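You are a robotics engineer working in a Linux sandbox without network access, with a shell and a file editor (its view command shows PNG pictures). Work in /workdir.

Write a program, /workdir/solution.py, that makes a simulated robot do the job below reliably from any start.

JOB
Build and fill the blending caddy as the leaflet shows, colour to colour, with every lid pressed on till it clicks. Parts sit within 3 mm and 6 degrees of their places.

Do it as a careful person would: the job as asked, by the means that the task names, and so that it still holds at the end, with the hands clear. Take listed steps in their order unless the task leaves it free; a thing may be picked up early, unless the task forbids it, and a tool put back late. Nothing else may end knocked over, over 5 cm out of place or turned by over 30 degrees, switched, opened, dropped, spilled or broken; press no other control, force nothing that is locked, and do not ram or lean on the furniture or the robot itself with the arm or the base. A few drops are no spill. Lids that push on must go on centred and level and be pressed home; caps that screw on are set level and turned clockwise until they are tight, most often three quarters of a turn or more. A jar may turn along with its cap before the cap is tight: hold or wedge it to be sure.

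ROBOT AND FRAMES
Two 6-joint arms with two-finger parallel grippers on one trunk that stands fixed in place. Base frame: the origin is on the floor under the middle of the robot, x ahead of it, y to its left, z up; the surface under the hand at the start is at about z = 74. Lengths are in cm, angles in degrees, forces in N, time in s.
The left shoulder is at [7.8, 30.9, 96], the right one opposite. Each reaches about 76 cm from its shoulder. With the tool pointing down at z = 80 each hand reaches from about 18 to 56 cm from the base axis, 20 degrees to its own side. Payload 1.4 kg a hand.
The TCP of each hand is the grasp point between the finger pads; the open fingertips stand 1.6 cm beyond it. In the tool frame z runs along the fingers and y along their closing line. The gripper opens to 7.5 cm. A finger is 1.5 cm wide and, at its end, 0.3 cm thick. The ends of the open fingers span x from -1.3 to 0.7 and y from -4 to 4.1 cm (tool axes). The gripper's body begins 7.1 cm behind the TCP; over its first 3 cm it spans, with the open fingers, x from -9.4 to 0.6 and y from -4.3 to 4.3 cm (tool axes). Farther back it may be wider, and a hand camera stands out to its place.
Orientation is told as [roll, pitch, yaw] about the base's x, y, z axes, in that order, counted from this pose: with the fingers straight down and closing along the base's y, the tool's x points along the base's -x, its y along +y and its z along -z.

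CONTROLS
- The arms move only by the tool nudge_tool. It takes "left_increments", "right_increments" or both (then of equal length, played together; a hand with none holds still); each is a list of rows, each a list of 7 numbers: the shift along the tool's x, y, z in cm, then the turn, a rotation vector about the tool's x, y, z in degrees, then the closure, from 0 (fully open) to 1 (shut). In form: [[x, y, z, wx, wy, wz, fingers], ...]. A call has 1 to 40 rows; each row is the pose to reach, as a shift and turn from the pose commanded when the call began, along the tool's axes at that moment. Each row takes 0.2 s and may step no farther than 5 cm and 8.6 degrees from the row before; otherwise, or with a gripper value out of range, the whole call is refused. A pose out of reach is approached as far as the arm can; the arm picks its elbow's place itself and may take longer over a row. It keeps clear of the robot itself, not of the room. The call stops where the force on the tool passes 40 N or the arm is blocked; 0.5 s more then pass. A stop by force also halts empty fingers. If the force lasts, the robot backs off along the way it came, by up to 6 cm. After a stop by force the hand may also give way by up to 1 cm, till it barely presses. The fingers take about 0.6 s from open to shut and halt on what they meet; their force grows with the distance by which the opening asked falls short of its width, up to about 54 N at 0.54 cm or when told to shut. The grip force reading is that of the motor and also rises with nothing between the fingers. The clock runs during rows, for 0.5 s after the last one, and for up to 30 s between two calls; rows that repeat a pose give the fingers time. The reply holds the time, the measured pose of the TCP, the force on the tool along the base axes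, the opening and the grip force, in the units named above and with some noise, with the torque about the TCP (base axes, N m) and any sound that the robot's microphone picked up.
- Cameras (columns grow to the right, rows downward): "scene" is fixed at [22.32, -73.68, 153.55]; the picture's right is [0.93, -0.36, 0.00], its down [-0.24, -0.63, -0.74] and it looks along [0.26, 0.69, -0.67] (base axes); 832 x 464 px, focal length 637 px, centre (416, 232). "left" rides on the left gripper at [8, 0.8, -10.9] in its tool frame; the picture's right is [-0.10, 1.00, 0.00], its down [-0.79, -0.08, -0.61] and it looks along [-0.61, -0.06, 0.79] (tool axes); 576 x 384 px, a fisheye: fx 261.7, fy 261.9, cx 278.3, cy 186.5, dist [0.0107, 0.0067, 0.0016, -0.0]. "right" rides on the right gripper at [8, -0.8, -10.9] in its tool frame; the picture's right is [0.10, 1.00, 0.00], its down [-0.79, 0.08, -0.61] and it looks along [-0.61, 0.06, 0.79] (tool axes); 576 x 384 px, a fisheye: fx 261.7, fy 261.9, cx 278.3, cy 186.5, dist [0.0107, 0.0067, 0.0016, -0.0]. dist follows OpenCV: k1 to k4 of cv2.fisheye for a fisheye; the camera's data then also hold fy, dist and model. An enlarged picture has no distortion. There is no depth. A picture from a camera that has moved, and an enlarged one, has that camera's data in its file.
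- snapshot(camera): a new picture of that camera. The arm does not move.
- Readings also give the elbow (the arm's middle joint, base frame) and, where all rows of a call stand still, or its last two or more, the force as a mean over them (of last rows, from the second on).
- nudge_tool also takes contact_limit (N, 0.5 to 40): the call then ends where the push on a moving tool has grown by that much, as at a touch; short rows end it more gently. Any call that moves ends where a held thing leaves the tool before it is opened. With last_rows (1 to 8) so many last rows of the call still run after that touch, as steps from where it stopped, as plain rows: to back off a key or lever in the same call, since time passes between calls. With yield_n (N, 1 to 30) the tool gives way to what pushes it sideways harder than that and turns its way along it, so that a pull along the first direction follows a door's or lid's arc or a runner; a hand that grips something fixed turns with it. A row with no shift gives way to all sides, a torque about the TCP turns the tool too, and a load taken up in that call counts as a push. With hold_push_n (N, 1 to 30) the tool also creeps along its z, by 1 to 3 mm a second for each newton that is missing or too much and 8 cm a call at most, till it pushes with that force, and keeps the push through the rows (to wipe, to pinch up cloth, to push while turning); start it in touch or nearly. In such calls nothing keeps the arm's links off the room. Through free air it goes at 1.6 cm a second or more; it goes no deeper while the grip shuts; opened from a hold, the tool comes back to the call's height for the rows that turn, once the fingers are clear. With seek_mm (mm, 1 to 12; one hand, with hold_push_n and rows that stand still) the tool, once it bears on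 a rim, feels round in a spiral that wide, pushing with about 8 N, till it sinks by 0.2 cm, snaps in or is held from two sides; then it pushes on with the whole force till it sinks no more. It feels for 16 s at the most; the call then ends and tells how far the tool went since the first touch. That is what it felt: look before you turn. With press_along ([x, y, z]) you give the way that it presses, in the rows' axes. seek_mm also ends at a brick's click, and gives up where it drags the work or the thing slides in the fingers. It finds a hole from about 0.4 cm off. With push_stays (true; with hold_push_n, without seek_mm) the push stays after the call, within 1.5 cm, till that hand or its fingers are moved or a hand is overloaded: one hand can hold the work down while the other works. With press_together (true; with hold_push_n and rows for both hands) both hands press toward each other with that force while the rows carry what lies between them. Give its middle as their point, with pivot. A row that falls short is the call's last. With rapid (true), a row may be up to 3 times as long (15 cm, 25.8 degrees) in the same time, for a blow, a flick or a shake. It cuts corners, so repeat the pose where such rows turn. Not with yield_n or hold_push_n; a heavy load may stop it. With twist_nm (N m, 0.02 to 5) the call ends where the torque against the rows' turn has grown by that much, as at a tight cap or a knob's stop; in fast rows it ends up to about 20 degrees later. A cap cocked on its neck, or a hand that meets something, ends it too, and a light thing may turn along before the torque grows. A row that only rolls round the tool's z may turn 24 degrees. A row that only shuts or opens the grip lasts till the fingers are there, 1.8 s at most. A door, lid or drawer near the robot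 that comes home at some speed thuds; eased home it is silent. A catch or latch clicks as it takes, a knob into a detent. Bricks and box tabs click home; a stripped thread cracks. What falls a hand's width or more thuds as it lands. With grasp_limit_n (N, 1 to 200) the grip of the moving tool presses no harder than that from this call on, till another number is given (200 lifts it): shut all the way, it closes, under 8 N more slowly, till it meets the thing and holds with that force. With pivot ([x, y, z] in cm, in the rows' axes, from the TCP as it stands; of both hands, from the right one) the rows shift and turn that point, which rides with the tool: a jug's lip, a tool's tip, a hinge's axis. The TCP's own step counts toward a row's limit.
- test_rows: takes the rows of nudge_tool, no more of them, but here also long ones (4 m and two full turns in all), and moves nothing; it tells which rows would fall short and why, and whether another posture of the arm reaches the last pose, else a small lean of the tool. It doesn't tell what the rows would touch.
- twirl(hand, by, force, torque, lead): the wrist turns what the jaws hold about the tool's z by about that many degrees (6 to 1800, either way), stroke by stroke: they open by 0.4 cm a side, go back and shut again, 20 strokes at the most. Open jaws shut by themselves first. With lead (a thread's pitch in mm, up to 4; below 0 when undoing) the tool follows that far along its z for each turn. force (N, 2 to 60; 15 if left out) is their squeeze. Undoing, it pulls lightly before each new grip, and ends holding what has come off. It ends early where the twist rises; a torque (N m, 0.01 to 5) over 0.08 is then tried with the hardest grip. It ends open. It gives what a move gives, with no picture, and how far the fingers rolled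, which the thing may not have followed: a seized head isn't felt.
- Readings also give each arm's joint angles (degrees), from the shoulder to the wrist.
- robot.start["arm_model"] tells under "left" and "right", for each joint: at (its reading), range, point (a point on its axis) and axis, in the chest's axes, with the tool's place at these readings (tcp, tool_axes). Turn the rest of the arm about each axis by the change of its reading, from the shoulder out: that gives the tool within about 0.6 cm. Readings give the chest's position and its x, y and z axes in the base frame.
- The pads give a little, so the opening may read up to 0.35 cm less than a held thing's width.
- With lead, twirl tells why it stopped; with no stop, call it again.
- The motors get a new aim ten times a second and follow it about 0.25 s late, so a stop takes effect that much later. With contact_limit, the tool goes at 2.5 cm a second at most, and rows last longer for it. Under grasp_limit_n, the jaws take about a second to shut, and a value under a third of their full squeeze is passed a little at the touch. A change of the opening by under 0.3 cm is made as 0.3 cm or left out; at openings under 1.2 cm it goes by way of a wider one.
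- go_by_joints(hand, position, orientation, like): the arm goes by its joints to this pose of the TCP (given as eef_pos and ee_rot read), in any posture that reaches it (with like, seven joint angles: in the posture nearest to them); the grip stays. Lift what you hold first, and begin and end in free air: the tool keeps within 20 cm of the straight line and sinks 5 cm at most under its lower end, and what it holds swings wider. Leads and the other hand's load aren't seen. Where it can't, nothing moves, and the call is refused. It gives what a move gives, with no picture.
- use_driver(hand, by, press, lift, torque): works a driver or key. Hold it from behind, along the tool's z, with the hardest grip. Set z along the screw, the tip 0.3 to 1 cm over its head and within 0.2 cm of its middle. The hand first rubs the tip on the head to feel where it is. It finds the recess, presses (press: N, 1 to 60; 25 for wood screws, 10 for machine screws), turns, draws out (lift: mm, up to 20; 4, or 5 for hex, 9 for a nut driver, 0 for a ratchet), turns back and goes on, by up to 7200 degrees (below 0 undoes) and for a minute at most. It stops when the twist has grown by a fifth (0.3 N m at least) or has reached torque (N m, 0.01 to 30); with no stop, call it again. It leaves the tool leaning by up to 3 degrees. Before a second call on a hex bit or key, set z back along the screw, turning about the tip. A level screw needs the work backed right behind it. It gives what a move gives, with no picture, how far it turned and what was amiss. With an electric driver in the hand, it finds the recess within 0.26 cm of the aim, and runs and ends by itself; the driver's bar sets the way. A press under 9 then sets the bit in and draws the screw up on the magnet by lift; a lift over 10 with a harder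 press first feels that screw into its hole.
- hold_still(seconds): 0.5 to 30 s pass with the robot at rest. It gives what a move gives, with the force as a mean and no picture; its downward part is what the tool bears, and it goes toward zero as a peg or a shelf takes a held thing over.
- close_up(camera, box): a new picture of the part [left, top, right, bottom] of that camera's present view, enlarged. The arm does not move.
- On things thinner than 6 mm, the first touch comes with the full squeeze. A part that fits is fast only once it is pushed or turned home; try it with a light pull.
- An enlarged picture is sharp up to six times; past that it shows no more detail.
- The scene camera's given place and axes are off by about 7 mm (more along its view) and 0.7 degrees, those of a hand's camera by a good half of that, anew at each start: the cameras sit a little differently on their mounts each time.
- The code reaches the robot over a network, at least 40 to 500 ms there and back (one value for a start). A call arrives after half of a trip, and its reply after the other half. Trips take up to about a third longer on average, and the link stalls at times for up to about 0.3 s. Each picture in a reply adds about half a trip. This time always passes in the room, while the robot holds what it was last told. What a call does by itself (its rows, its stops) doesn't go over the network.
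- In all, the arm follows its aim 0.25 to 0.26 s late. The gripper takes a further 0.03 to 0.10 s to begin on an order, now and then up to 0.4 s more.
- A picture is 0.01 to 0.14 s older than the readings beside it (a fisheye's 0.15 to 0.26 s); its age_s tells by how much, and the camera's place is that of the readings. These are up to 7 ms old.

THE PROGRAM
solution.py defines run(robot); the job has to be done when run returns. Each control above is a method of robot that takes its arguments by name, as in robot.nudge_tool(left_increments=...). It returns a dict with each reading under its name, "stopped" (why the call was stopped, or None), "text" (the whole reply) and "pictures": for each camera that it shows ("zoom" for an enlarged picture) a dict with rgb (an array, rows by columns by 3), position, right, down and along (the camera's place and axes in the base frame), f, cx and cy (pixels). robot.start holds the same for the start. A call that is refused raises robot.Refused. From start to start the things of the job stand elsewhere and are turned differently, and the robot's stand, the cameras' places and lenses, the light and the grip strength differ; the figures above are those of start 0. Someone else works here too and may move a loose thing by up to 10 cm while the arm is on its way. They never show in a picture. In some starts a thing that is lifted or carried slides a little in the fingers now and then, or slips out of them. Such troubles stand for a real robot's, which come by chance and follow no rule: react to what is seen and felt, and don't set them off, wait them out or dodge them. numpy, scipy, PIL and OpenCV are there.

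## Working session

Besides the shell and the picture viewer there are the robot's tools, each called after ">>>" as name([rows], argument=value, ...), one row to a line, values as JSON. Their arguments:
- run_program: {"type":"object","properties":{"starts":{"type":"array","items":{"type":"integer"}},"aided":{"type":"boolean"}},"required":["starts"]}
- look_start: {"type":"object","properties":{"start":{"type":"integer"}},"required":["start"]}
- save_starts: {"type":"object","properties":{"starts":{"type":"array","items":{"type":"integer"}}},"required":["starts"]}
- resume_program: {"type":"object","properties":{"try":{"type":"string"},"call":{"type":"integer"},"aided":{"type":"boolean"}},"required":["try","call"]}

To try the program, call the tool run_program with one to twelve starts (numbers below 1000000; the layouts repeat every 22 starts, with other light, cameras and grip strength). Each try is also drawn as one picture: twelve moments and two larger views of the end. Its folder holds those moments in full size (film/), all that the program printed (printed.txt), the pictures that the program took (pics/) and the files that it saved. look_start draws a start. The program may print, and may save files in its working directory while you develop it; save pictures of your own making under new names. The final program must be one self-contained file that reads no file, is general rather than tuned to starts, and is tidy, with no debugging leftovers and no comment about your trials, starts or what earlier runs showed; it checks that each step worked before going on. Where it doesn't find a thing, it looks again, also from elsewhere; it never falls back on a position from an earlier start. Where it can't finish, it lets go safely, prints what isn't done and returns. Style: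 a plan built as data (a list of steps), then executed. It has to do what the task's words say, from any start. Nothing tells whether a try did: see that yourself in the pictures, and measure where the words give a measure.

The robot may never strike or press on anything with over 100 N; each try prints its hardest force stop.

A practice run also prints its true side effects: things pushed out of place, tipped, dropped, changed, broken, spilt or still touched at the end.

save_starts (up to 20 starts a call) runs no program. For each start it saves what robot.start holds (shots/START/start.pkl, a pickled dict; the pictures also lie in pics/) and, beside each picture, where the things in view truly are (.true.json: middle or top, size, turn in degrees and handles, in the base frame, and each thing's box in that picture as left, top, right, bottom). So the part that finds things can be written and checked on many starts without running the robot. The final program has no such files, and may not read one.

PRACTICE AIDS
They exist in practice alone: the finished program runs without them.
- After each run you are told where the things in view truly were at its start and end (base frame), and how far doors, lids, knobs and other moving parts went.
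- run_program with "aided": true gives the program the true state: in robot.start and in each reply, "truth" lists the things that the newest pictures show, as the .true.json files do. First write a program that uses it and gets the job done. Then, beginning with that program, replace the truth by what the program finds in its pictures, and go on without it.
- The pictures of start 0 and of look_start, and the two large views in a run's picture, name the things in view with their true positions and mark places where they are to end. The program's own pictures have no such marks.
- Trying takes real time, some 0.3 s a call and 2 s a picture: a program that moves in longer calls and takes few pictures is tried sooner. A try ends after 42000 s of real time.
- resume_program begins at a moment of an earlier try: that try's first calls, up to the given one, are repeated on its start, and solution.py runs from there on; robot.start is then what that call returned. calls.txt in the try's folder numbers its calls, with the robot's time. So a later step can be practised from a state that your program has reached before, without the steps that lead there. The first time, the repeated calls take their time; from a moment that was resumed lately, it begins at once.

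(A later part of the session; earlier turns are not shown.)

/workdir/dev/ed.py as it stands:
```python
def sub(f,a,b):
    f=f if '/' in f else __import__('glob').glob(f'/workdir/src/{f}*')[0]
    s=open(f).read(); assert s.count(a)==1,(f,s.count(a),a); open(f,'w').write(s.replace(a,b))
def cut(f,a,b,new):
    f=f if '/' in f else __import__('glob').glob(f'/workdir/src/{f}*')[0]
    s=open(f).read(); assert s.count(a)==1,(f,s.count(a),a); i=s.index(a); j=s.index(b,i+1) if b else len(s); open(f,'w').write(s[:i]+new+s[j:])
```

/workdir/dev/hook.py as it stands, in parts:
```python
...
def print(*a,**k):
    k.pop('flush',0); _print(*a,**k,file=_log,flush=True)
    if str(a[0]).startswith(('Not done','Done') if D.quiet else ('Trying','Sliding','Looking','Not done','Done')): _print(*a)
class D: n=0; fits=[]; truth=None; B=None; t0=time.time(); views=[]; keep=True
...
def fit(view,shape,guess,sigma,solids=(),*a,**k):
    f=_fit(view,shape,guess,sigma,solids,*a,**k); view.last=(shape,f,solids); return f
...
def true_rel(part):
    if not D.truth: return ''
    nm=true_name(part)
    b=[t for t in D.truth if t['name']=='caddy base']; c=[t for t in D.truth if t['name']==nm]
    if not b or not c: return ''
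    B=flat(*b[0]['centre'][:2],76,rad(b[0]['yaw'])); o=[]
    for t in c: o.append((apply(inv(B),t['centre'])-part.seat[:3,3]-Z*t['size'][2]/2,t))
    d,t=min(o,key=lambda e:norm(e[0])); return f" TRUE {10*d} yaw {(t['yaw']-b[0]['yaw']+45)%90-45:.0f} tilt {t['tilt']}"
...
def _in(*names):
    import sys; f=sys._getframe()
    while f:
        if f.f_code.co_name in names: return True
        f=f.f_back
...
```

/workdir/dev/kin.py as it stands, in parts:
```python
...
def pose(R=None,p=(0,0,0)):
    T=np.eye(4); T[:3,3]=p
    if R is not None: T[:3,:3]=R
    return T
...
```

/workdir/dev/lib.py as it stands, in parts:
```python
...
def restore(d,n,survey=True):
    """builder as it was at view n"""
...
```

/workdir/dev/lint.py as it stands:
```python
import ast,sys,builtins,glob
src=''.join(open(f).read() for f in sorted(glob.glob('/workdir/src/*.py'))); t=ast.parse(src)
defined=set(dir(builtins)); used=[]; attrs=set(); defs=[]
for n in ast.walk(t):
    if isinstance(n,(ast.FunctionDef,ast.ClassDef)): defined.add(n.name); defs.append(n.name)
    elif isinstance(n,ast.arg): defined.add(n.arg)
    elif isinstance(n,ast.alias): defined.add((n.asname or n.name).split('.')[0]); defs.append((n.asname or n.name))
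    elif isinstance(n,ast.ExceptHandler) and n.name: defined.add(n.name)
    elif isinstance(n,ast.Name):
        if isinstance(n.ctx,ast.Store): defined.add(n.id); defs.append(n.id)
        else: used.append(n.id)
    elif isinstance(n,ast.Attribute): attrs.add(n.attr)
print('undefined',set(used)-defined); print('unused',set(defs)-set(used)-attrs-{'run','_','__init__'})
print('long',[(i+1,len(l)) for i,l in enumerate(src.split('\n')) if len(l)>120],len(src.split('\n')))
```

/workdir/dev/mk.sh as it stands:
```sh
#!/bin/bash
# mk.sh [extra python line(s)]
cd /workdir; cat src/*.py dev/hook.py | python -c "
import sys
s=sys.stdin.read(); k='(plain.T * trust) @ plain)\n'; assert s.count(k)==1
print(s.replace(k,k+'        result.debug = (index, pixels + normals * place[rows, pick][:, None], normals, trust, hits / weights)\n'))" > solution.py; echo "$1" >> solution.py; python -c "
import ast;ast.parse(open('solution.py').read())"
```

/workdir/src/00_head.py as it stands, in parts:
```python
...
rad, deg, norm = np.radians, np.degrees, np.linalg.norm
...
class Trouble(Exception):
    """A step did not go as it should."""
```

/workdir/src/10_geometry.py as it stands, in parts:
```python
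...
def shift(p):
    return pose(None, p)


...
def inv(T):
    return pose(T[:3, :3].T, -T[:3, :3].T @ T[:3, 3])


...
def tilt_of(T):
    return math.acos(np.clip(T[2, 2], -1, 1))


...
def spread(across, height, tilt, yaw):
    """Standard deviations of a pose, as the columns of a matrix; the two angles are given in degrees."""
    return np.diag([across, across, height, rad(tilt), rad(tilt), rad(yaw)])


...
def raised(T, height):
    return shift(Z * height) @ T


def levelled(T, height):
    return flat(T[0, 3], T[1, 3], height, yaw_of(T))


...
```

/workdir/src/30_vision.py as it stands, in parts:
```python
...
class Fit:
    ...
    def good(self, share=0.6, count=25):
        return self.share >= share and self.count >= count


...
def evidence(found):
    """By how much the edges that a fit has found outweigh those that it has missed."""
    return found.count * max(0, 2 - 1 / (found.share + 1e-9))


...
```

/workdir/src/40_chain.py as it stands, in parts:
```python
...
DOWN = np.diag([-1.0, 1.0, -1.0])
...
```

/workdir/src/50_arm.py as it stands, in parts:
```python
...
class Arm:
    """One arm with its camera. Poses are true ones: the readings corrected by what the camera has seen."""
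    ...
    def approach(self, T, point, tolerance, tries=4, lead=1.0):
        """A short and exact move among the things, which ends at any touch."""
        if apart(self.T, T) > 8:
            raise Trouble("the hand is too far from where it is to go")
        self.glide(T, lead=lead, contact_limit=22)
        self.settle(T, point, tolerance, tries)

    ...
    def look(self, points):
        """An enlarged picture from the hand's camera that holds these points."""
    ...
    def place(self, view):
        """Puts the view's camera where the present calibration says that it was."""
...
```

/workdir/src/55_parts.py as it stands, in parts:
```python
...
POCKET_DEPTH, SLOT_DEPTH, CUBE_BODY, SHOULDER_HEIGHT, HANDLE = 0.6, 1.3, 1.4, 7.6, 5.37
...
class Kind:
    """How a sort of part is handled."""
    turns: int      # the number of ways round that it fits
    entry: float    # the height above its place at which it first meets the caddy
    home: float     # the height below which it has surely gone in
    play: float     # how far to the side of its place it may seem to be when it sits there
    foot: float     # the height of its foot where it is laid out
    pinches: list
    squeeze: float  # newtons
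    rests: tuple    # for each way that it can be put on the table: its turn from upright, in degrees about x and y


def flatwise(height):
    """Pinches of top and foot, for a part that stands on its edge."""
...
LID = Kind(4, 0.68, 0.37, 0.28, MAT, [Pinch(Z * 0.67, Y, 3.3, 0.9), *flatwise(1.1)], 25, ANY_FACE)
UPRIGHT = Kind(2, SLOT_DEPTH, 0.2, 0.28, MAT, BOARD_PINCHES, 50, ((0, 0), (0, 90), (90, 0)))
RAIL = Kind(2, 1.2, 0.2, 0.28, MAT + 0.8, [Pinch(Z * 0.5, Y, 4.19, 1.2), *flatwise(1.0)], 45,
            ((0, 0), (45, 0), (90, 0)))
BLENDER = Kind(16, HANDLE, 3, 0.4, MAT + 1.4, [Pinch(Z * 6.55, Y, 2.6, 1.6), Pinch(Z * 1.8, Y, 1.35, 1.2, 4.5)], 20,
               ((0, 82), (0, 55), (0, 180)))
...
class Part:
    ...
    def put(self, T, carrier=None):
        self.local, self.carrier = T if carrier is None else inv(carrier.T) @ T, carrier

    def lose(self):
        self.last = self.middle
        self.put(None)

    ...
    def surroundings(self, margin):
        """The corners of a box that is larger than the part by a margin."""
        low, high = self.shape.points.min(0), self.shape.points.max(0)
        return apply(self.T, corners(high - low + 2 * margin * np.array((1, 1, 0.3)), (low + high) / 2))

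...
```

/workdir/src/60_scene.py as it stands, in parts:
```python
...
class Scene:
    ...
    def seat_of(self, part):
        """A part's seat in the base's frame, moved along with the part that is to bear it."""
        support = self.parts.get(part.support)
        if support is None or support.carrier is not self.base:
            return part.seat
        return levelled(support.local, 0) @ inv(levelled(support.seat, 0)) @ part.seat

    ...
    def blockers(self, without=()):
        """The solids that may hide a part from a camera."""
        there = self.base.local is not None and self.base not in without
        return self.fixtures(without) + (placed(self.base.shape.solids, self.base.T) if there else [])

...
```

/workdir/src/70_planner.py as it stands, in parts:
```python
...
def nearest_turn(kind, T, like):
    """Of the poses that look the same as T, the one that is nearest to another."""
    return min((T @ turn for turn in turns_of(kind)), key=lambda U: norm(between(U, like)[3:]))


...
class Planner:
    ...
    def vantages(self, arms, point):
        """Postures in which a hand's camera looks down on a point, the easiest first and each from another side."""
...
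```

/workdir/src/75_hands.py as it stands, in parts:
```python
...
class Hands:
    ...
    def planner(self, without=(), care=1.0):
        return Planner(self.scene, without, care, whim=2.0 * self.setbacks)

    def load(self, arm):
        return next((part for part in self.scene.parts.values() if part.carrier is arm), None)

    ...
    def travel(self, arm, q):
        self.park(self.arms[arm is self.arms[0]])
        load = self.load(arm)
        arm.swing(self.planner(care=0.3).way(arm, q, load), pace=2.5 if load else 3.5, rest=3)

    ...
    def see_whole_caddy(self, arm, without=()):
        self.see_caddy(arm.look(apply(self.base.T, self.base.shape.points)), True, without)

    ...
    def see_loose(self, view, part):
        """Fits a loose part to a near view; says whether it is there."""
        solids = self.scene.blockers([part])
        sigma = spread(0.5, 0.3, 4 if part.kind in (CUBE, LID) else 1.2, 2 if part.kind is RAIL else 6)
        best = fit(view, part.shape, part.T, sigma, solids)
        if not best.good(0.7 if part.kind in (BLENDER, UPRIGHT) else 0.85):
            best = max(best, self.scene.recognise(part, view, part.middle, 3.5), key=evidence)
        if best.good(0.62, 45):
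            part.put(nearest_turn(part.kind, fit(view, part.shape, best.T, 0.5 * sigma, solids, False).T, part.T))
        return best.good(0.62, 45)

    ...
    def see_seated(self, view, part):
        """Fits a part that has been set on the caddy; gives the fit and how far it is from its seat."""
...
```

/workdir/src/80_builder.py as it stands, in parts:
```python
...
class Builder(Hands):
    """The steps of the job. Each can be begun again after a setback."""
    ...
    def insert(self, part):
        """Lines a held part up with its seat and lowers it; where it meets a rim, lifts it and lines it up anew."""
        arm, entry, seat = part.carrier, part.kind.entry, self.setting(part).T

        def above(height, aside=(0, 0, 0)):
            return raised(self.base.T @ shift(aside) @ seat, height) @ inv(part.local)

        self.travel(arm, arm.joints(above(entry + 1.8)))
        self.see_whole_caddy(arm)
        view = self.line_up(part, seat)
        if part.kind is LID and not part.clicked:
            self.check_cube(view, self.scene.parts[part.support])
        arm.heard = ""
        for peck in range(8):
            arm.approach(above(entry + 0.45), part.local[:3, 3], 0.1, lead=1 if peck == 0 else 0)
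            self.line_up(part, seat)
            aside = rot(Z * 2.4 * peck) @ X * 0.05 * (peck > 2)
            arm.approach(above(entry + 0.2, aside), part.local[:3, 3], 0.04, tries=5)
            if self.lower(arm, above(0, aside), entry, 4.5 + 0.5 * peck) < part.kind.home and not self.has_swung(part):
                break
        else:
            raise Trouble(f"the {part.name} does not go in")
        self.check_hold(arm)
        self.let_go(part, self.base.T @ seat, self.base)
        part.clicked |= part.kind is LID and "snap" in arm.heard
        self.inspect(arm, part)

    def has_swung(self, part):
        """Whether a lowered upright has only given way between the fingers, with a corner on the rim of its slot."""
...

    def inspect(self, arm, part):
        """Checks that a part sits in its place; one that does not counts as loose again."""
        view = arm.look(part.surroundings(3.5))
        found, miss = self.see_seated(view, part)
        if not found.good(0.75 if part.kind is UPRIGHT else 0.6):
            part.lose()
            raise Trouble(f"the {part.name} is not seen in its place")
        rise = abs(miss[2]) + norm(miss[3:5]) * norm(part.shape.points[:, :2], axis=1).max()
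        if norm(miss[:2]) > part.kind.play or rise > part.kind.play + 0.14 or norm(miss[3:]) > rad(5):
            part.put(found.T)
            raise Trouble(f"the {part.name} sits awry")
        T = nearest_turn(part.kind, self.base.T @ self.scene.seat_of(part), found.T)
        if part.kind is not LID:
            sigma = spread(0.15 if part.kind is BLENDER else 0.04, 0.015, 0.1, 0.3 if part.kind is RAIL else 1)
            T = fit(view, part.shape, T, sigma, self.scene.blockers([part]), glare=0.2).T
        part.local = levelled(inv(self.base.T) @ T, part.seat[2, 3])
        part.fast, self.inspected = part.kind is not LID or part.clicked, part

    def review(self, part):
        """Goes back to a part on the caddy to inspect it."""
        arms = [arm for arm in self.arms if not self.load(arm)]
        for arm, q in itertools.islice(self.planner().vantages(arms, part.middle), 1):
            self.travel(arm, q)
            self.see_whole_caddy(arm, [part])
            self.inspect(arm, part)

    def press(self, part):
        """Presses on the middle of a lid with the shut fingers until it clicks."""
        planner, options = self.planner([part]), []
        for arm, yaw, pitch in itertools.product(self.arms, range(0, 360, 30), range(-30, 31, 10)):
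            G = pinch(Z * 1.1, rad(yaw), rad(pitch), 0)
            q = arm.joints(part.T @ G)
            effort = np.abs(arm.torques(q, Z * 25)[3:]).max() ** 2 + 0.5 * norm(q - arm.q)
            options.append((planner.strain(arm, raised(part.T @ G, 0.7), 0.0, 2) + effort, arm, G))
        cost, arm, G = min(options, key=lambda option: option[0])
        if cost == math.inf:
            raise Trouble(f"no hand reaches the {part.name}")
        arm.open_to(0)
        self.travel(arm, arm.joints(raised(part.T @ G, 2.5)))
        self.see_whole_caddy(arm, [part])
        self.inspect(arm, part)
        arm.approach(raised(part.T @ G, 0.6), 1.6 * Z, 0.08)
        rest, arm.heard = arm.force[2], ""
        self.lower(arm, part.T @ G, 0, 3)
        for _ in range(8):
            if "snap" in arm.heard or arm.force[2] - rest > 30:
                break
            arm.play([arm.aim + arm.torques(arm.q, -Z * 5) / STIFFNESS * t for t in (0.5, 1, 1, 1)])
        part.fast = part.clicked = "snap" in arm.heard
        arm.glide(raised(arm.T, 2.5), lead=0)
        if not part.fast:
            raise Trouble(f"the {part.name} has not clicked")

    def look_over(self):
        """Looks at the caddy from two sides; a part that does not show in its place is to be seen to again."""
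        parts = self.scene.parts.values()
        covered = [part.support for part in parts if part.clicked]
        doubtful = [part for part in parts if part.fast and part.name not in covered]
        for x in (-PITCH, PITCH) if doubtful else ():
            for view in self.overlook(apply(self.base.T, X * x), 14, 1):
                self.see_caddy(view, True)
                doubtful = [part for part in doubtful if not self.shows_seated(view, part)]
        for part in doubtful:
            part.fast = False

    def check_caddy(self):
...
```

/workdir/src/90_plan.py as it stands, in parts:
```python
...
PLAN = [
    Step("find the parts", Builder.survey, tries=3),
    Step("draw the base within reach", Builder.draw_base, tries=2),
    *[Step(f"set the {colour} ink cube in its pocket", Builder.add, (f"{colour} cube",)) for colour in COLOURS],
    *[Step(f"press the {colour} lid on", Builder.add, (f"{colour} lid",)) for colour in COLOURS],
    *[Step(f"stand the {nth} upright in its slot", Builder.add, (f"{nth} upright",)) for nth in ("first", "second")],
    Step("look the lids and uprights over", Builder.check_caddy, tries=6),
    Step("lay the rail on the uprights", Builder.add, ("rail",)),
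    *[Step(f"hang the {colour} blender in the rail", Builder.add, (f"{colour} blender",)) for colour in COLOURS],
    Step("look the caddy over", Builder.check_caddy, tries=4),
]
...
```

```bash
cd /workdir; for s in 113 99 92 32; do echo == $s; grep -E "lower|swung|OFFSET|seated|^Try|^[a-z]|held.* (-?[3-9]|-?[1-9][0-9])\.[0-9] \S+\]" runs/049_start$s/log.txt | sed 's/real=.*//; s/\] F .*/]/' | cut -c1-130 | awk '/^insert first/{p=1} p' | head -$([ $s = 113 ] && echo 60 || echo 19); done
```

```text
== 113
insert first upright t=145 
   OFFSET
   lower 1.24 of 1.30 [-0.1 0.2 12.4|0.1 -0.1 0.1]
   OFFSET
   lower 0.29 of 1.30 [5.0 4.6 2.9|1.1 -1.2 0.0]
    v21 held 0.97/99 [15.0 -0.3 -6.6|0.2 14.8 0.4]
Trying to stand the first upright in its slot: the first upright has shifted in the hand.
insert first upright t=234 
   lower -0.21 of 1.30 [0.3 -0.5 -2.1|0.0 0.0 -0.0]
   swung False 0.4  TRUE [ 0.29  0.07 -0.  ] yaw -1 tilt 0
   v26 seated 0.94/102 [0.2 -0.2 -0.1|-0.2 0.2 -0.1]  TRUE [-0.34  0.85 -0.  ] yaw -1 tilt 0
pick second upright t=266 
insert second upright t=288 
   lower 1.20 of 1.30 [-1.6 -2.4 12.0|-0.2 0.1 -0.1]
   lower -0.06 of 1.30 [-0.3 -0.1 -0.6|-0.2 0.0 0.1]
   swung False 0.2  TRUE [ 0.1  -1.41 -0.  ] yaw 0 tilt 0
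   v34 seated 0.94/109 [-0.4 0.2 0.1|-0.4 0.1 0.0]  TRUE [ 0.1  -1.41 -0.  ] yaw 0 tilt 0
look_over  t=346 
pick rail t=363 
insert rail t=385 
   lower -0.06 of 1.20 [0.3 -0.2 -0.6|0.2 -0.2 0.0]
   v42 seated 0.94/302 [-0.6 0.9 -0.1|0.0 -0.4 -0.1]  TRUE [ 0.59 -0.36 -0.  ] yaw 0 tilt 0
look_over  t=427 
review first upright t=443 
   v46 seated 0.75/44 [0.3 -0.2 -0.1|-0.1 -0.1 0.1]  TRUE [ 0.29  0.07 -0.  ] yaw 0 tilt 0
Trying to look the caddy over: the first upright is not seen in its place.
search first upright t=460 
pick first upright t=480 
Trying to look the caddy over: the fingers stopped at 4.9 cm instead of 4.4.
pick first upright t=565 
Trying to look the caddy over: stopped in row 4 (left hand): the force on the tool changed by as much as was asked; the commanded 
pick first upright t=589 
Trying to look the caddy over: the first upright is not seen in the hand.
lay_down first upright t=612 
   lower 0.43 of 0.00 [0.3 0.3 4.3|0.1 -0.1 -0.1]
== 99
insert first upright t=153 
Trying to stand the first upright in its slot: stopped in row 18 (right hand): the held thing left the tool; the commanded pose is
search first upright t=164 
pick first upright t=192 
insert first upright t=228 
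   OFFSET
   lower 1.16 of 1.30 [0.1 0.7 11.6|0.0 0.1 0.3]
   OFFSET
   lower -0.73 of 1.30 [-1.1 0.4 -7.3|0.0 0.6 0.3]
   swung False 2.5  TRUE [ 0.19  0.93 -0.  ] yaw 0 tilt 0
   v27 seated 0.93/128 [-0.3 -0.2 1.3|-0.2 4.3 0.0]  TRUE [-0.27  4.06  2.  ] yaw 0 tilt 5
pick second upright t=307 
insert second upright t=333 
   lower 1.19 of 1.30 [-0.4 -0.8 11.9|0.0 0.3 -0.1]
   lower -0.14 of 1.30 [-0.2 -0.7 -1.4|-0.1 0.1 -0.0]
   swung False 1.4  TRUE [ 0.43 -0.02 -0.  ] yaw 0 tilt 0
   v35 seated 0.95/108 [-0.0 -0.5 -0.2|-0.0 -0.2 -0.1]  TRUE [ 0.43 -0.02 -0.  ] yaw 0 tilt 0
look_over  t=393 
pick rail t=408 
== 92
insert first upright t=144 
   OFFSET
   lower 1.07 of 1.30 [1.2 0.9 10.7|0.3 -0.3 -0.1]
   OFFSET
   lower -0.08 of 1.30 [-0.5 -0.6 -0.8|-0.0 0.0 0.0]
   swung False 0.2  TRUE [-1. -0. -0.] yaw 1 tilt 0
   v24 seated 0.90/104 [0.3 0.1 0.4|0.0 -0.0 0.2]  TRUE [-1. -0. -0.] yaw 1 tilt 0
pick second upright t=214 
insert second upright t=238 
   lower 0.01 of 1.30 [-0.6 0.0 0.1|0.1 -0.2 0.0]
   swung False 0.3  TRUE [ 0.  1. -0.] yaw 0 tilt 0
   v31 seated 0.89/104 [-0.1 -0.1 -0.0|0.1 -0.3 -0.7]  TRUE [-1. -0. -0.] yaw 0 tilt 0
look_over  t=273 
pick rail t=295 
insert rail t=316 
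   lower -0.04 of 1.20 [-0.5 -0.4 -0.4|0.1 -0.2 0.0]
   v39 seated 0.94/312 [0.5 -0.2 -0.5|0.2 -0.1 -0.1]  TRUE [ 0. -0. -0.] yaw 0 tilt 0
look_over  t=354 
== 32
insert first upright t=151 
   OFFSET
   lower -0.07 of 1.30 [0.1 -0.6 -0.7|0.2 -0.1 0.2]
   swung False 0.4  TRUE [ 0.44 -0.15 -0.  ] yaw 0 tilt 0
   v21 seated 0.98/132 [0.8 0.6 0.1|0.4 -0.4 -0.0]  TRUE [ 0.44 -0.15 -0.  ] yaw 0 tilt 0
pick second upright t=196 
insert second upright t=222 
   lower -0.03 of 1.30 [-0.1 0.3 -0.3|0.0 -0.0 0.0]
   swung False 0.2  TRUE [ 0.33  0.34 -0.  ] yaw 0 tilt 0
   v28 seated 0.96/132 [0.0 0.3 -0.3|0.0 -0.3 0.1]  TRUE [ 0.25 -0.66 -0.  ] yaw 0 tilt 0
look_over  t=261 
pick rail t=283 
insert rail t=301 
   lower -0.08 of 1.20 [-0.6 0.6 -0.8|0.1 -0.1 0.0]
   v36 seated 0.93/308 [0.6 1.1 -0.6|0.1 -0.1 -0.1]  TRUE [-0.11  0.14 -0.  ] yaw 0 tilt 0
look_over  t=340 
```

```bash
cd /workdir/dev; cat > e3.py <<'E'
from ed import *
sub('55','''in degrees about x and y
''','''in degrees about x and y
    lean: float = 5.0   # by how many degrees it may seem to be turned when it sits in its place
    share: float = 0.6  # the share of its visible edges that must be found there
''')
sub('55','''50, ((0, 0), (0, 90), (90, 0)))''','''50, ((0, 0), (0, 90), (90, 0)), 2.8, 0.72)''')
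cut('80','''    def inspect(self, arm, part):''','''    def press(self, part):''','''    def inspect(self, arm, part):
        """Says whether a part is seen in its place. One that sits awry there counts as loose again."""
        view, kind = arm.look(part.surroundings(3.5)), part.kind
        found, miss = self.see_seated(view, part)
        if not found.good(kind.share):
            return False
        rise = abs(miss[2]) + norm(miss[3:5]) * norm(part.shape.points[:, :2], axis=1).max()
        if norm(miss[:2]) > kind.play or rise > kind.play + 0.14 or norm(miss[3:]) > rad(kind.lean):
            part.put(found.T)
            raise Trouble(f"the {part.name} sits awry")
        T = nearest_turn(kind, self.base.T @ self.scene.seat_of(part), found.T)
        if kind is not LID:
            sigma = spread(0.15 if kind is BLENDER else 0.04, 0.015, 0.1, 0.3 if kind is RAIL else 1)
            T = fit(view, part.shape, T, sigma, self.scene.blockers([part]), glare=0.2).T
        part.local = levelled(inv(self.base.T) @ T, part.seat[2, 3])
        part.fast, self.inspected = kind is not LID or part.clicked, part
        return True

    def review(self, part):
        """Goes back to a part on the caddy to inspect it; it counts as lost if it is seen from no side."""
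        arms = [arm for arm in self.arms if not self.load(arm)]
        for arm, q in itertools.islice(self.planner().vantages(arms, part.middle), 3):
            self.travel(arm, q)
            self.see_whole_caddy(arm, [part])
            if self.inspect(arm, part):
                return
        part.lose()
        raise Trouble(f"the {part.name} is not seen in its place")

''')
sub('80','''in arm.heard
        self.inspect(arm, part)
''','''in arm.heard
        if not self.inspect(arm, part):
            self.review(part)
''')
sub('80','''        self.inspect(arm, part)
        arm.approach(''','''        if not self.inspect(arm, part):
            raise Trouble(f"the {part.name} is not seen under the fingers")
        arm.approach(''')
sub('80','''        """Looks at the caddy from two sides; a part that does not show in its place is to be seen to again."""
        parts = self.scene.parts.values()
''','''        """Looks at the caddy from two sides; a part that does not show in its place is to be seen to again.

        A rail that shows in its place vouches for the uprights that it hides.
        """
        parts, rail = self.scene.parts.values(), self.scene.parts["rail"]
''')
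sub('80','''        for part in doubtful:
            part.fast = False
''','''        for part in doubtful:
            part.fast = part.kind is UPRIGHT and rail.fast and rail not in doubtful
''')
sub('90','''Builder.check_caddy, tries=4),''','''Builder.check_caddy),''')
sub('90','''Builder.check_caddy, tries=6),''','''Builder.check_caddy),''')
E
python e3.py; python lint.py; grep -n "def overlook" -A8 ../src/75_hands.py | head -12; sed -n '/^class Kind/,/^def flatwise/p' ../src/55_parts.py; grep -h -E "^review|^look_over" ../runs/047_*/log.txt | sed 's/ t=.*//' | sort | uniq -c
```

```text
undefined set()
unused set()
long [] 2157
117:    def overlook(self, point, radius, count):
118-        """Views of the table round a point from several sides, each taken with an empty hand."""
119-        arms = [arm for arm in self.arms if not self.load(arm)]
120-        for arm, q in itertools.islice(self.planner().vantages(arms, point), count):
121-            self.travel(arm, q)
122-            yield arm.look(corners((2 * radius, 2 * radius, 0), (*point[:2], MAT)))
123-
124-    def look_all_over(self):
125-        for arm in self.arms:
class Kind:
    """How a sort of part is handled."""
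    turns: int      # the number of ways round that it fits
    entry: float    # the height above its place at which it first meets the caddy
    home: float     # the height below which it has surely gone in
    play: float     # how far to the side of its place it may seem to be when it sits there
    foot: float     # the height of its foot where it is laid out
    pinches: list
    squeeze: float  # newtons
    rests: tuple    # for each way that it can be put on the table: its turn from upright, in degrees about x and y
    lean: float = 5.0   # by how many degrees it may seem to be turned when it sits in its place
    share: float = 0.6  # the share of its visible edges that must be found there


def flatwise(height):
     12 look_over 
      1 review yellow cube
```

```bash
cd /workdir/dev; cat > lean.py <<'E'
PLAN[:]=[s for s in PLAN if not any(w in s.words for w in ('cube','lid on','blender'))]
D.off=0; D.force=False
_grip=Arm.grip
def grip(self,width,squeeze):
    weak=_in('pick') and D.B.scene.parts['first upright'].fast and not D.off
    _grip(self,width,14 if weak else squeeze)
Arm.grip=grip
_lo2=Builder.lower
def lower(arm,T,entry,force):
    if _in('insert') and not D.off and D.B.load(arm).name=='second upright':
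        D.off=1; d=shift(D.B.base.T[:3,1]*0.45); arm.approach(d@arm.T,Z,0.05); print('   OFFSET')
        _lo2(arm,raised(d@T,0.9),entry,12); D.force=True; return 0
    return _lo2(arm,T,entry,force)
Builder.lower=staticmethod(lower)
_hs=Builder.has_swung
def has_swung(self,part):
    r=_hs(self,part)
    if part.kind is UPRIGHT: print('   swung',r,'%.1f'%deg(tilt_of(inv(self.base.T)@part.T)),true_rel(part))
    return r and not D.force
Builder.has_swung=has_swung
_ins=Builder.inspect
def inspect(self,arm,part):
    forced,D.force=D.force,False
    if forced and D.blind: part.fast=True; print('   BLIND'); return True
    return _ins(self,arm,part)
Builder.inspect=inspect
_run2=run
def run(robot):
    D.blind=int(abs(robot.start['left_eef_pos'][0])*100)%2==1; print('Looking blind',D.blind)
    if D.blind: PLAN[:]=[s for s in PLAN if 'lids and' not in s.words]
    _run2(robot)
E
./mk.sh "$(cat lean.py)"
```

```text
(no output)
```

>>> run_program(starts=[113,92,96,98], aided=true)

```text
start 113: the program ran to its end; ended at 542 s after 261 calls; force stops 0; side effects: none; picture: runs/050_start113/film.png
truly, at the start (base frame, cm): caddy base middle [50.3, 6.2, 75.0], turned 158.0 degrees; pink ink cube middle [43.2, 32.1, 75.9], turned -63.0 degrees; pink mini blender middle [55.0, -29.9, 80.0], turned -103.0 degrees; orange ink cube middle [41.0, 40.7, 75.9], turned -110.0 degrees; orange mini blender middle [58.1, -16.5, 80.0], turned -103.0 degrees; yellow ink cube middle [51.4, 47.1, 75.9], turned -3.0 degrees; yellow mini blender middle [53.9, -34.4, 80.0], turned -103.0 degrees; teal ink cube middle [50.6, 29.3, 75.9], turned 155.0 degrees; teal mini blender middle [57.0, -21.0, 80.0], turned -103.0 degrees; purple ink cube middle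 [54.8, 39.1, 75.9], turned -21.0 degrees; purple mini blender middle [56.0, -25.5, 80.0], turned -103.0 degrees; wooden upright middle [48.6, -17.6, 79.3], turned -103.0 degrees; wooden upright middle [45.9, -29.3, 79.3], turned -103.0 degrees; tool rail middle [39.1, -21.6, 76.2], turned -103.0 degrees; pink lid middle [35.8, 31.7, 75.4], turned 151.0 degrees; orange lid middle [50.3, 23.5, 75.4], turned 79.0 degrees
truly, at the end (base frame, cm): caddy base middle [40.2, 7.2, 75.0], turned 140.0 degrees; pink ink cube middle [43.2, 32.1, 75.9], turned -63.0 degrees; pink mini blender middle [55.0, -29.9, 80.0], turned -103.0 degrees; orange ink cube middle [41.0, 40.7, 75.9], turned -110.0 degrees; orange mini blender middle [58.1, -16.5, 80.0], turned -103.0 degrees; yellow ink cube middle [51.4, 47.1, 75.9], turned -3.0 degrees; yellow mini blender middle [53.9, -34.4, 80.0], turned -103.0 degrees; teal ink cube middle [50.6, 29.3, 75.9], turned 155.0 degrees; teal mini blender middle [57.0, -21.0, 80.0], turned -103.0 degrees; purple ink cube middle [54.8, 39.1, 75.9], turned -21.0 degrees; purple mini blender middle [56.0, -25.5, 80.0], turned -103.0 degrees; wooden upright middle [29.5, 11.9, 79.1], turned -40.0 degrees; wooden upright middle [46.6, -2.5, 79.1], turned -40.0 degrees; tool rail middle [38.0, 4.8, 82.8], turned 140.0 degrees; pink lid middle [35.8, 31.7, 75.4], turned 151.0 degrees; orange lid middle [50.3, 23.5, 75.4], turned 79.0 degrees
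Looking blind False
Trying to stand the second upright in its slot: the second upright is not seen in its place.
Done: the caddy is built and filled.

start 92: the program ran to its end; ended at 1570 s after 786 calls; force stops 0; side effects: none; picture: runs/050_start92/film.png
truly, at the start (base frame, cm): caddy base middle [49.6, -3.8, 75.0], turned -97.0 degrees; pink ink cube middle [51.5, 36.9, 75.9], turned -68.0 degrees; pink mini blender middle [57.3, -43.5, 80.0], turned -97.0 degrees; orange ink cube middle [38.5, 29.6, 75.9], turned -10.0 degrees; orange mini blender middle [59.1, -29.8, 80.0], turned -97.0 degrees; yellow ink cube middle [41.9, 15.4, 75.9], turned -113.0 degrees; yellow mini blender middle [56.7, -48.1, 80.0], turned -97.0 degrees; teal ink cube middle [44.5, 35.4, 75.9], turned -163.0 degrees; teal mini blender middle [58.5, -34.4, 80.0], turned -97.0 degrees; purple ink cube middle [34.5, 23.9, 75.5], turned 18.0 degrees; purple mini blender middle [57.9, -39.0, 80.0], turned -97.0 degrees; wooden upright middle [49.7, -31.9, 79.3], turned -97.0 degrees; wooden upright middle [48.2, -43.8, 79.3], turned -97.0 degrees; tool rail middle [40.7, -36.7, 76.2], turned -97.0 degrees; pink lid middle [54.1, 15.1, 75.4], turned -130.0 degrees; orange lid middle [37.0, 38.0, 75.1], turned 106.0 degrees
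truly, at the end (base frame, cm): 
Looking blind True
Trying to lay the rail on the uprights: the rail sits awry.
Trying to lay the rail on the uprights: the rail sits awry.
Trying to lay the rail on the uprights: the second upright is not seen in its place.
Trying to lay the rail on the uprights: the second upright does not go in.
Trying to lay the rail on the uprights: the second upright does not go in.
Trying to lay the rail on the uprights: the second upright does not go in.
Trying to lay the rail on the uprights: the second upright is not where it was.
Trying to lay the rail on the uprights: the second upright seems to lie differently at each look.
Trying to lay the rail on the uprights: the second upright is not where it was.
Trying to lay the rail on the uprights: the second upright seems to lie differently at each look.
Trying to lay the rail on the uprights: the second upright seems to lie differently at each look.
Trying to lay the rail on the uprights: the second upright is not where it was.
Not done STEP lay the rail on the uprights
Not done: lay the rail on the uprights; look the caddy over

start 96: the program ran to its end; ended at 643 s after 309 calls; force stops 0; side effects: none; picture: runs/050_start96/film.png
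truly, at the start (base frame, cm): caddy base middle [39.8, -1.9, 75.0], turned -164.0 degrees; pink ink cube middle [34.7, 43.4, 75.7], turned -24.0 degrees; pink mini blender middle [45.8, -36.7, 80.0], turned -105.0 degrees; orange ink cube middle [26.9, 38.7, 75.9], turned -66.0 degrees; orange mini blender middle [49.4, -23.3, 80.0], turned -105.0 degrees; yellow ink cube middle [39.8, 40.5, 75.9], turned 89.0 degrees; yellow mini blender middle [44.6, -41.1, 80.0], turned -105.0 degrees; teal ink cube middle [29.9, 21.1, 75.9], turned -96.0 degrees; teal mini blender middle [48.2, -27.8, 80.0], turned -105.0 degrees; purple ink cube middle [28.6, 29.5, 75.9], turned 149.0 degrees; purple mini blender middle [47.0, -32.2, 80.0], turned -105.0 degrees; wooden upright middle [39.9, -24.1, 79.3], turned -105.0 degrees; wooden upright middle [36.7, -35.7, 79.3], turned -105.0 degrees; tool rail middle [30.3, -27.7, 76.2], turned -105.0 degrees; pink lid middle [47.1, 22.0, 75.4], turned -128.0 degrees; orange lid middle [39.4, 18.1, 75.4], turned 4.0 degrees
truly, at the end (base frame, cm): caddy base middle [36.1, -3.5, 75.0], turned -161.0 degrees; pink ink cube middle [34.7, 43.4, 75.7], turned -24.0 degrees; pink mini blender middle [45.8, -36.7, 80.0], turned -105.0 degrees; orange ink cube middle [26.9, 38.7, 75.9], turned -66.0 degrees; orange mini blender middle [49.4, -23.3, 80.0], turned -105.0 degrees; yellow ink cube middle [39.8, 40.5, 75.9], turned 89.0 degrees; yellow mini blender middle [44.6, -41.1, 80.0], turned -105.0 degrees; teal ink cube middle [29.9, 21.1, 75.9], turned -96.0 degrees; teal mini blender middle [48.2, -27.8, 80.0], turned -105.0 degrees; purple ink cube middle [28.6, 29.5, 75.9], turned 149.0 degrees; purple mini blender middle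 [47.0, -32.2, 80.0], turned -105.0 degrees; wooden upright middle [47.8, -3.1, 79.1], turned -162.0 degrees; wooden upright middle [26.5, -10.2, 79.1], turned -162.0 degrees; tool rail middle [37.1, -6.7, 82.8], turned -162.0 degrees; pink lid middle [47.1, 22.0, 75.4], turned -128.0 degrees; orange lid middle [39.4, 18.1, 75.4], turned 4.0 degrees
Looking blind False
Trying to stand the second upright in its slot: the second upright is not seen in its place.
Done: the caddy is built and filled.

start 98: the program ran to its end; ended at 545 s after 277 calls; force stops 0; side effects: none; picture: runs/050_start98/film.png
truly, at the start (base frame, cm): caddy base middle [49.1, 1.7, 75.0], turned -102.0 degrees; pink ink cube middle [47.9, 24.6, 75.9], turned -100.0 degrees; pink mini blender middle [51.5, -30.9, 80.0], turned -90.0 degrees; orange ink cube middle [43.5, 39.1, 75.9], turned 94.0 degrees; orange mini blender middle [51.5, -17.1, 80.0], turned -90.0 degrees; yellow ink cube middle [53.7, 33.7, 75.9], turned -89.0 degrees; yellow mini blender middle [51.5, -35.5, 80.0], turned -90.0 degrees; teal ink cube middle [40.7, 21.4, 75.9], turned 101.0 degrees; teal mini blender middle [51.5, -21.7, 80.0], turned -90.0 degrees; purple ink cube middle [30.1, 35.2, 75.0], turned -87.0 degrees; purple mini blender middle [51.5, -26.3, 80.0], turned -90.0 degrees; wooden upright middle [42.5, -20.3, 79.3], turned -90.0 degrees; wooden upright middle [42.5, -32.3, 79.3], turned -90.0 degrees; tool rail middle [34.2, -26.3, 76.2], turned -90.0 degrees; pink lid middle [55.6, 19.7, 75.4], turned 126.0 degrees; orange lid middle [36.8, 26.7, 75.4], turned 173.0 degrees
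truly, at the end (base frame, cm): caddy base middle [31.2, 1.1, 75.0], turned -85.0 degrees; pink ink cube middle [47.9, 24.6, 75.9], turned -100.0 degrees; pink mini blender middle [51.5, -30.9, 80.0], turned -90.0 degrees; orange ink cube middle [43.5, 39.1, 75.9], turned 94.0 degrees; orange mini blender middle [51.5, -17.1, 80.0], turned -90.0 degrees; yellow ink cube middle [53.7, 33.7, 75.9], turned -89.0 degrees; yellow mini blender middle [51.5, -35.5, 80.0], turned -90.0 degrees; teal ink cube middle [40.7, 21.4, 75.9], turned 101.0 degrees; teal mini blender middle [51.5, -21.7, 80.0], turned -90.0 degrees; purple ink cube middle [30.1, 35.2, 75.0], turned -87.0 degrees; purple mini blender middle [51.5, -26.3, 80.0], turned -90.0 degrees; wooden upright middle [33.6, 12.5, 79.1], turned -86.0 degrees; wooden upright middle [35.4, -9.8, 79.1], turned 95.0 degrees; tool rail middle [34.5, 1.4, 82.8], turned -85.0 degrees; pink lid middle [55.6, 19.7, 75.4], turned 126.0 degrees; orange lid middle [36.8, 26.7, 75.4], turned 173.0 degrees
Looking blind False
Trying to stand the second upright in its slot: the second upright is not seen in its place.
Done: the caddy is built and filled.
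```

```bash
cd /workdir; awk '/not seen in its place/{p=1} p' runs/050_start92/log.txt | sed 's/real=.*//' | cut -c1-150 | head -34
```

```text
Trying to lay the rail on the uprights: the second upright is not seen in its place.
search second upright t=467 
    v53 recognise second upright 0.93/143 at [ 34.57 -13.58  77.68] tilt 106 cpu 2.7 TRUE [33.2, -14.8, 78.2] tilt 90 TRUE [36.5, 7.5, 79.1] tilt 0
    v54 recognise second upright 0.96/148 at [ 34.15 -14.21  78.34] tilt 93 cpu 1.8 TRUE [33.2, -14.8, 78.2] tilt 90 TRUE [36.5, 7.5, 79.1] tilt 0
    v55 recognise second upright 0.53/64 at [ 35.5  -15.72  76.66] tilt 82 cpu 3.5 TRUE [33.2, -14.8, 78.2] tilt 90 TRUE [36.5, 7.5, 79.1] tilt 0
pick second upright t=494 
   grip set 10.9 cpu 2.0 right pitch 73 width 0.98 open 1.6 cost 1.9 at [ 30.35 -14.26  78.53] tilt 93
    v56 loose 0.88/148 [2.9 -1.6 0.5|-0.5 -0.5 -0.1]
    v57 held 0.94/82 [0.8 -0.3 -3.1|0.4 2.1 -0.6]
insert second upright t=527 
    v58 caddy 0.95/262 [-0.8 5.9 -5.2|0.4 0.0 -0.0]
    v59 held 0.86/75 [0.2 0.5 0.9|-0.1 -0.8 0.5]
    v59 caddy 0.98/233 [-1.8 -0.3 1.1|0.1 0.3 -0.1]
   line [5.1 0.1 33.8|0.5 -0.4 0.5]  TRUE [ 5. -2. 22.] yaw 0 tilt 177
    v60 held 0.88/76 [-0.2 -0.2 0.4|-0.2 -0.5 -0.0]
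    v60 caddy 0.85/125 [-1.1 -0.6 -0.9|-0.2 -0.4 0.3]
   line [0.6 0.1 17.6|0.1 0.3 -0.4]  TRUE [ 1. -2.  6.] yaw 0 tilt 178
   lower 1.29 of 1.30 [0.7 -0.7 12.9|-0.1 -0.2 -0.0] F [-2.1 -0.7  3.7]
    v61 held 0.92/81 [0.7 0.1 0.6|0.0 -0.2 0.0]
    v61 caddy 0.89/126 [0.4 -0.1 0.1|0.1 -0.0 0.0]
   line [0.5 -0.1 17.3|0.1 -0.2 -0.0]  TRUE [ 0. -3.  6.] yaw 0 tilt 178
   lower 1.00 of 1.30 [1.3 -0.7 10.0|0.4 -0.5 -0.2] F [-1.8 -0.5  7. ]
    v62 held 0.93/82 [-0.0 -0.1 0.0|-0.1 0.1 -0.0]
    v62 caddy 0.80/113 [-0.1 -0.1 -0.4|-0.1 -0.0 0.0]
   line [0.5 -0.5 17.4|-0.2 0.4 0.1]  TRUE [ 1. -3.  6.] yaw 0 tilt 178
   lower 1.00 of 1.30 [0.3 0.6 10.0|0.6 -0.5 0.1] F [-2.9 -1.7  8. ]
    v63 held 0.92/80 [0.0 -0.2 -0.3|-0.1 0.3 -0.1]
    v63 caddy 0.91/156 [-0.8 0.2 0.8|0.3 -0.4 -0.4]
   line [-0.6 1.0 15.8|-0.9 -0.7 0.7]  TRUE [-1. -3.  5.] yaw 0 tilt 179
   lower 0.96 of 1.30 [0.4 0.7 9.6|0.3 -0.4 -0.1] F [-2.5 -1.2  8.9]
    v64 held 0.91/79 [-0.0 0.3 -0.1|0.1 0.1 0.1]
    v64 caddy 0.93/131 [-1.4 -0.0 0.4|0.0 0.0 -0.1]
   line [-0.0 1.3 16.9|-0.2 0.2 -0.0]  TRUE [ 1. -4.  6.] yaw 0 tilt 178
   lower 1.06 of 1.30 [0.5 0.1 10.6|0.6 -0.4 -0.1] F [ 0.7 -0.7  8.3]
```

```bash
cd /workdir/dev; python - <<'E'
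import cv2,numpy as np
ims=[cv2.resize(cv2.imread(f'/workdir/runs/050_start92/v{n:03d}.jpg'),(480,480),interpolation=cv2.INTER_AREA) for n in (53,54,56,60)]
cv2.imwrite('t.png',np.hstack(ims))
E
```

```text
(no output)
```

View /workdir/dev/t.png

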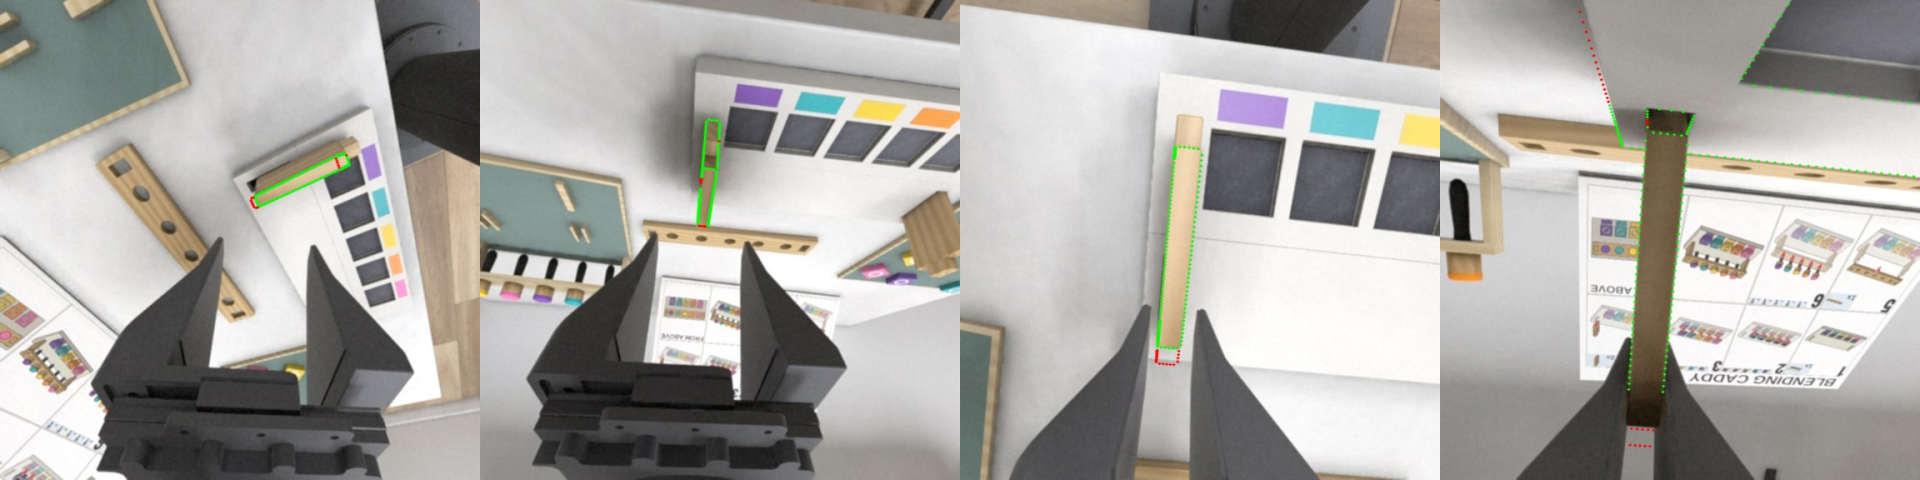

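```bash
cd /workdir/dev; cat > t11.py <<'E'
from lib import *
import re
FLIP=shift(Z*7.6)@pose(DOWN)
for d in ['050_start92','050_start113','050_start96','050_start98','049_start99','047_start90','047_start102','025_start36']:
    act=None; out=[]
    for l in open(f'/workdir/runs/{d}/log.txt'):
        if re.match('^[a-z]',l): act=l.split(' t=')[0]
        m=re.match(r'\s+v(\d+) loose (\S+)',l)
        if m and act.startswith('pick') and act.endswith('upright'):
            try: B,v=restore(d,int(m.group(1)),False)
            except Exception as e: continue
            p=B.scene.parts[act[5:]]
            if not B.see_loose(v,p): continue
            sol=B.scene.blockers([p]); s=0.5*spread(0.5,0.3,1.2,6)
            a=fit(v,p.shape,p.T,s,sol,False); b=fit(v,p.shape,p.T@FLIP,s,sol,False)
            out.append(f'v{m.group(1)} tilt{deg(tilt_of(p.T)):.0f} {evidence(a):.0f}>{evidence(b):.0f}')
    print(d,'; '.join(out[:14]))
E
python t11.py
```

```text
050_start92 v17 tilt0 116>74; v24 tilt0 143>119; v56 tilt93 80>111; v71 tilt90 106>157; v100 tilt107 37>12; v101 tilt13 82>7; v102 tilt19 11>5; v103 tilt18 87>84; v104 tilt90 69>83; v109 tilt76 72>75; v110 tilt105 78>69; v111 tilt21 90>105; v112 tilt1 89>18; v113 tilt90 49>56
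050_start113 v15 tilt0 146>122; v22 tilt1 82>50; v38 tilt90 123>81; v41 tilt1 146>124
050_start96 v16 tilt0 144>133; v26 tilt1 143>119; v42 tilt90 123>96; v45 tilt1 148>129
050_start98 v17 tilt1 123>115; v25 tilt1 140>130; v39 tilt89 70>47; v42 tilt1 158>113
049_start99 v15 tilt0 122>55; v19 tilt1 160>93; v28 tilt0 139>115
047_start90 v90 tilt1 141>86; v93 tilt1 154>90; v101 tilt0 133>118
047_start102 v84 tilt0 120>51; v93 tilt1 130>102; v98 tilt2 141>83
025_start36 v94 tilt1 123>56; v107 tilt1 140>109; v112 tilt2 150>108
```

```bash
cd /workdir/dev; cat > e4.py <<'E'
from ed import *
sub('75','''        if best.good(0.62, 45):
            part.put(nearest''','''        if part.kind is UPRIGHT and tilt_of(best.T) > 0.5:
            end_for_end = fit(view, part.shape, best.T @ pose(DOWN, Z * SHOULDER_HEIGHT), 0.5 * sigma, solids, False)
            best = end_for_end if evidence(end_for_end) > evidence(best) + 10 else best
        if best.good(0.62, 45):
            part.put(nearest''')
E
python e4.py; python lint.py; grep -n "^DOWN" ../src/*.py; python t11.py | head -5 | cut -c1-200; ./mk.sh "$(sed 's/D.blind=int.*%2==1;/D.blind=True;/' lean.py)"; cp -r ../src ../bak/src_051
```

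```text
undefined set()
unused set()
long [] 2160
../src/40_chain.py:8:DOWN = np.diag([-1.0, 1.0, -1.0])
050_start92 v17 tilt0 116>74; v24 tilt0 143>119; v56 tilt87 103>128; v71 tilt90 154>107; v100 tilt107 37>12; v101 tilt13 82>7; v102 tilt19 11>5; v103 tilt18 87>84; v104 tilt90 84>70; v109 tilt76 72>75
050_start113 v15 tilt0 146>122; v22 tilt1 82>50; v38 tilt90 123>81; v41 tilt1 146>124
050_start96 v16 tilt0 144>133; v26 tilt1 143>119; v42 tilt90 123>96; v45 tilt1 148>129
050_start98 v17 tilt1 123>115; v25 tilt1 140>130; v39 tilt89 70>47; v42 tilt1 158>113
049_start99 v15 tilt0 122>55; v19 tilt1 160>93; v28 tilt0 139>115
```

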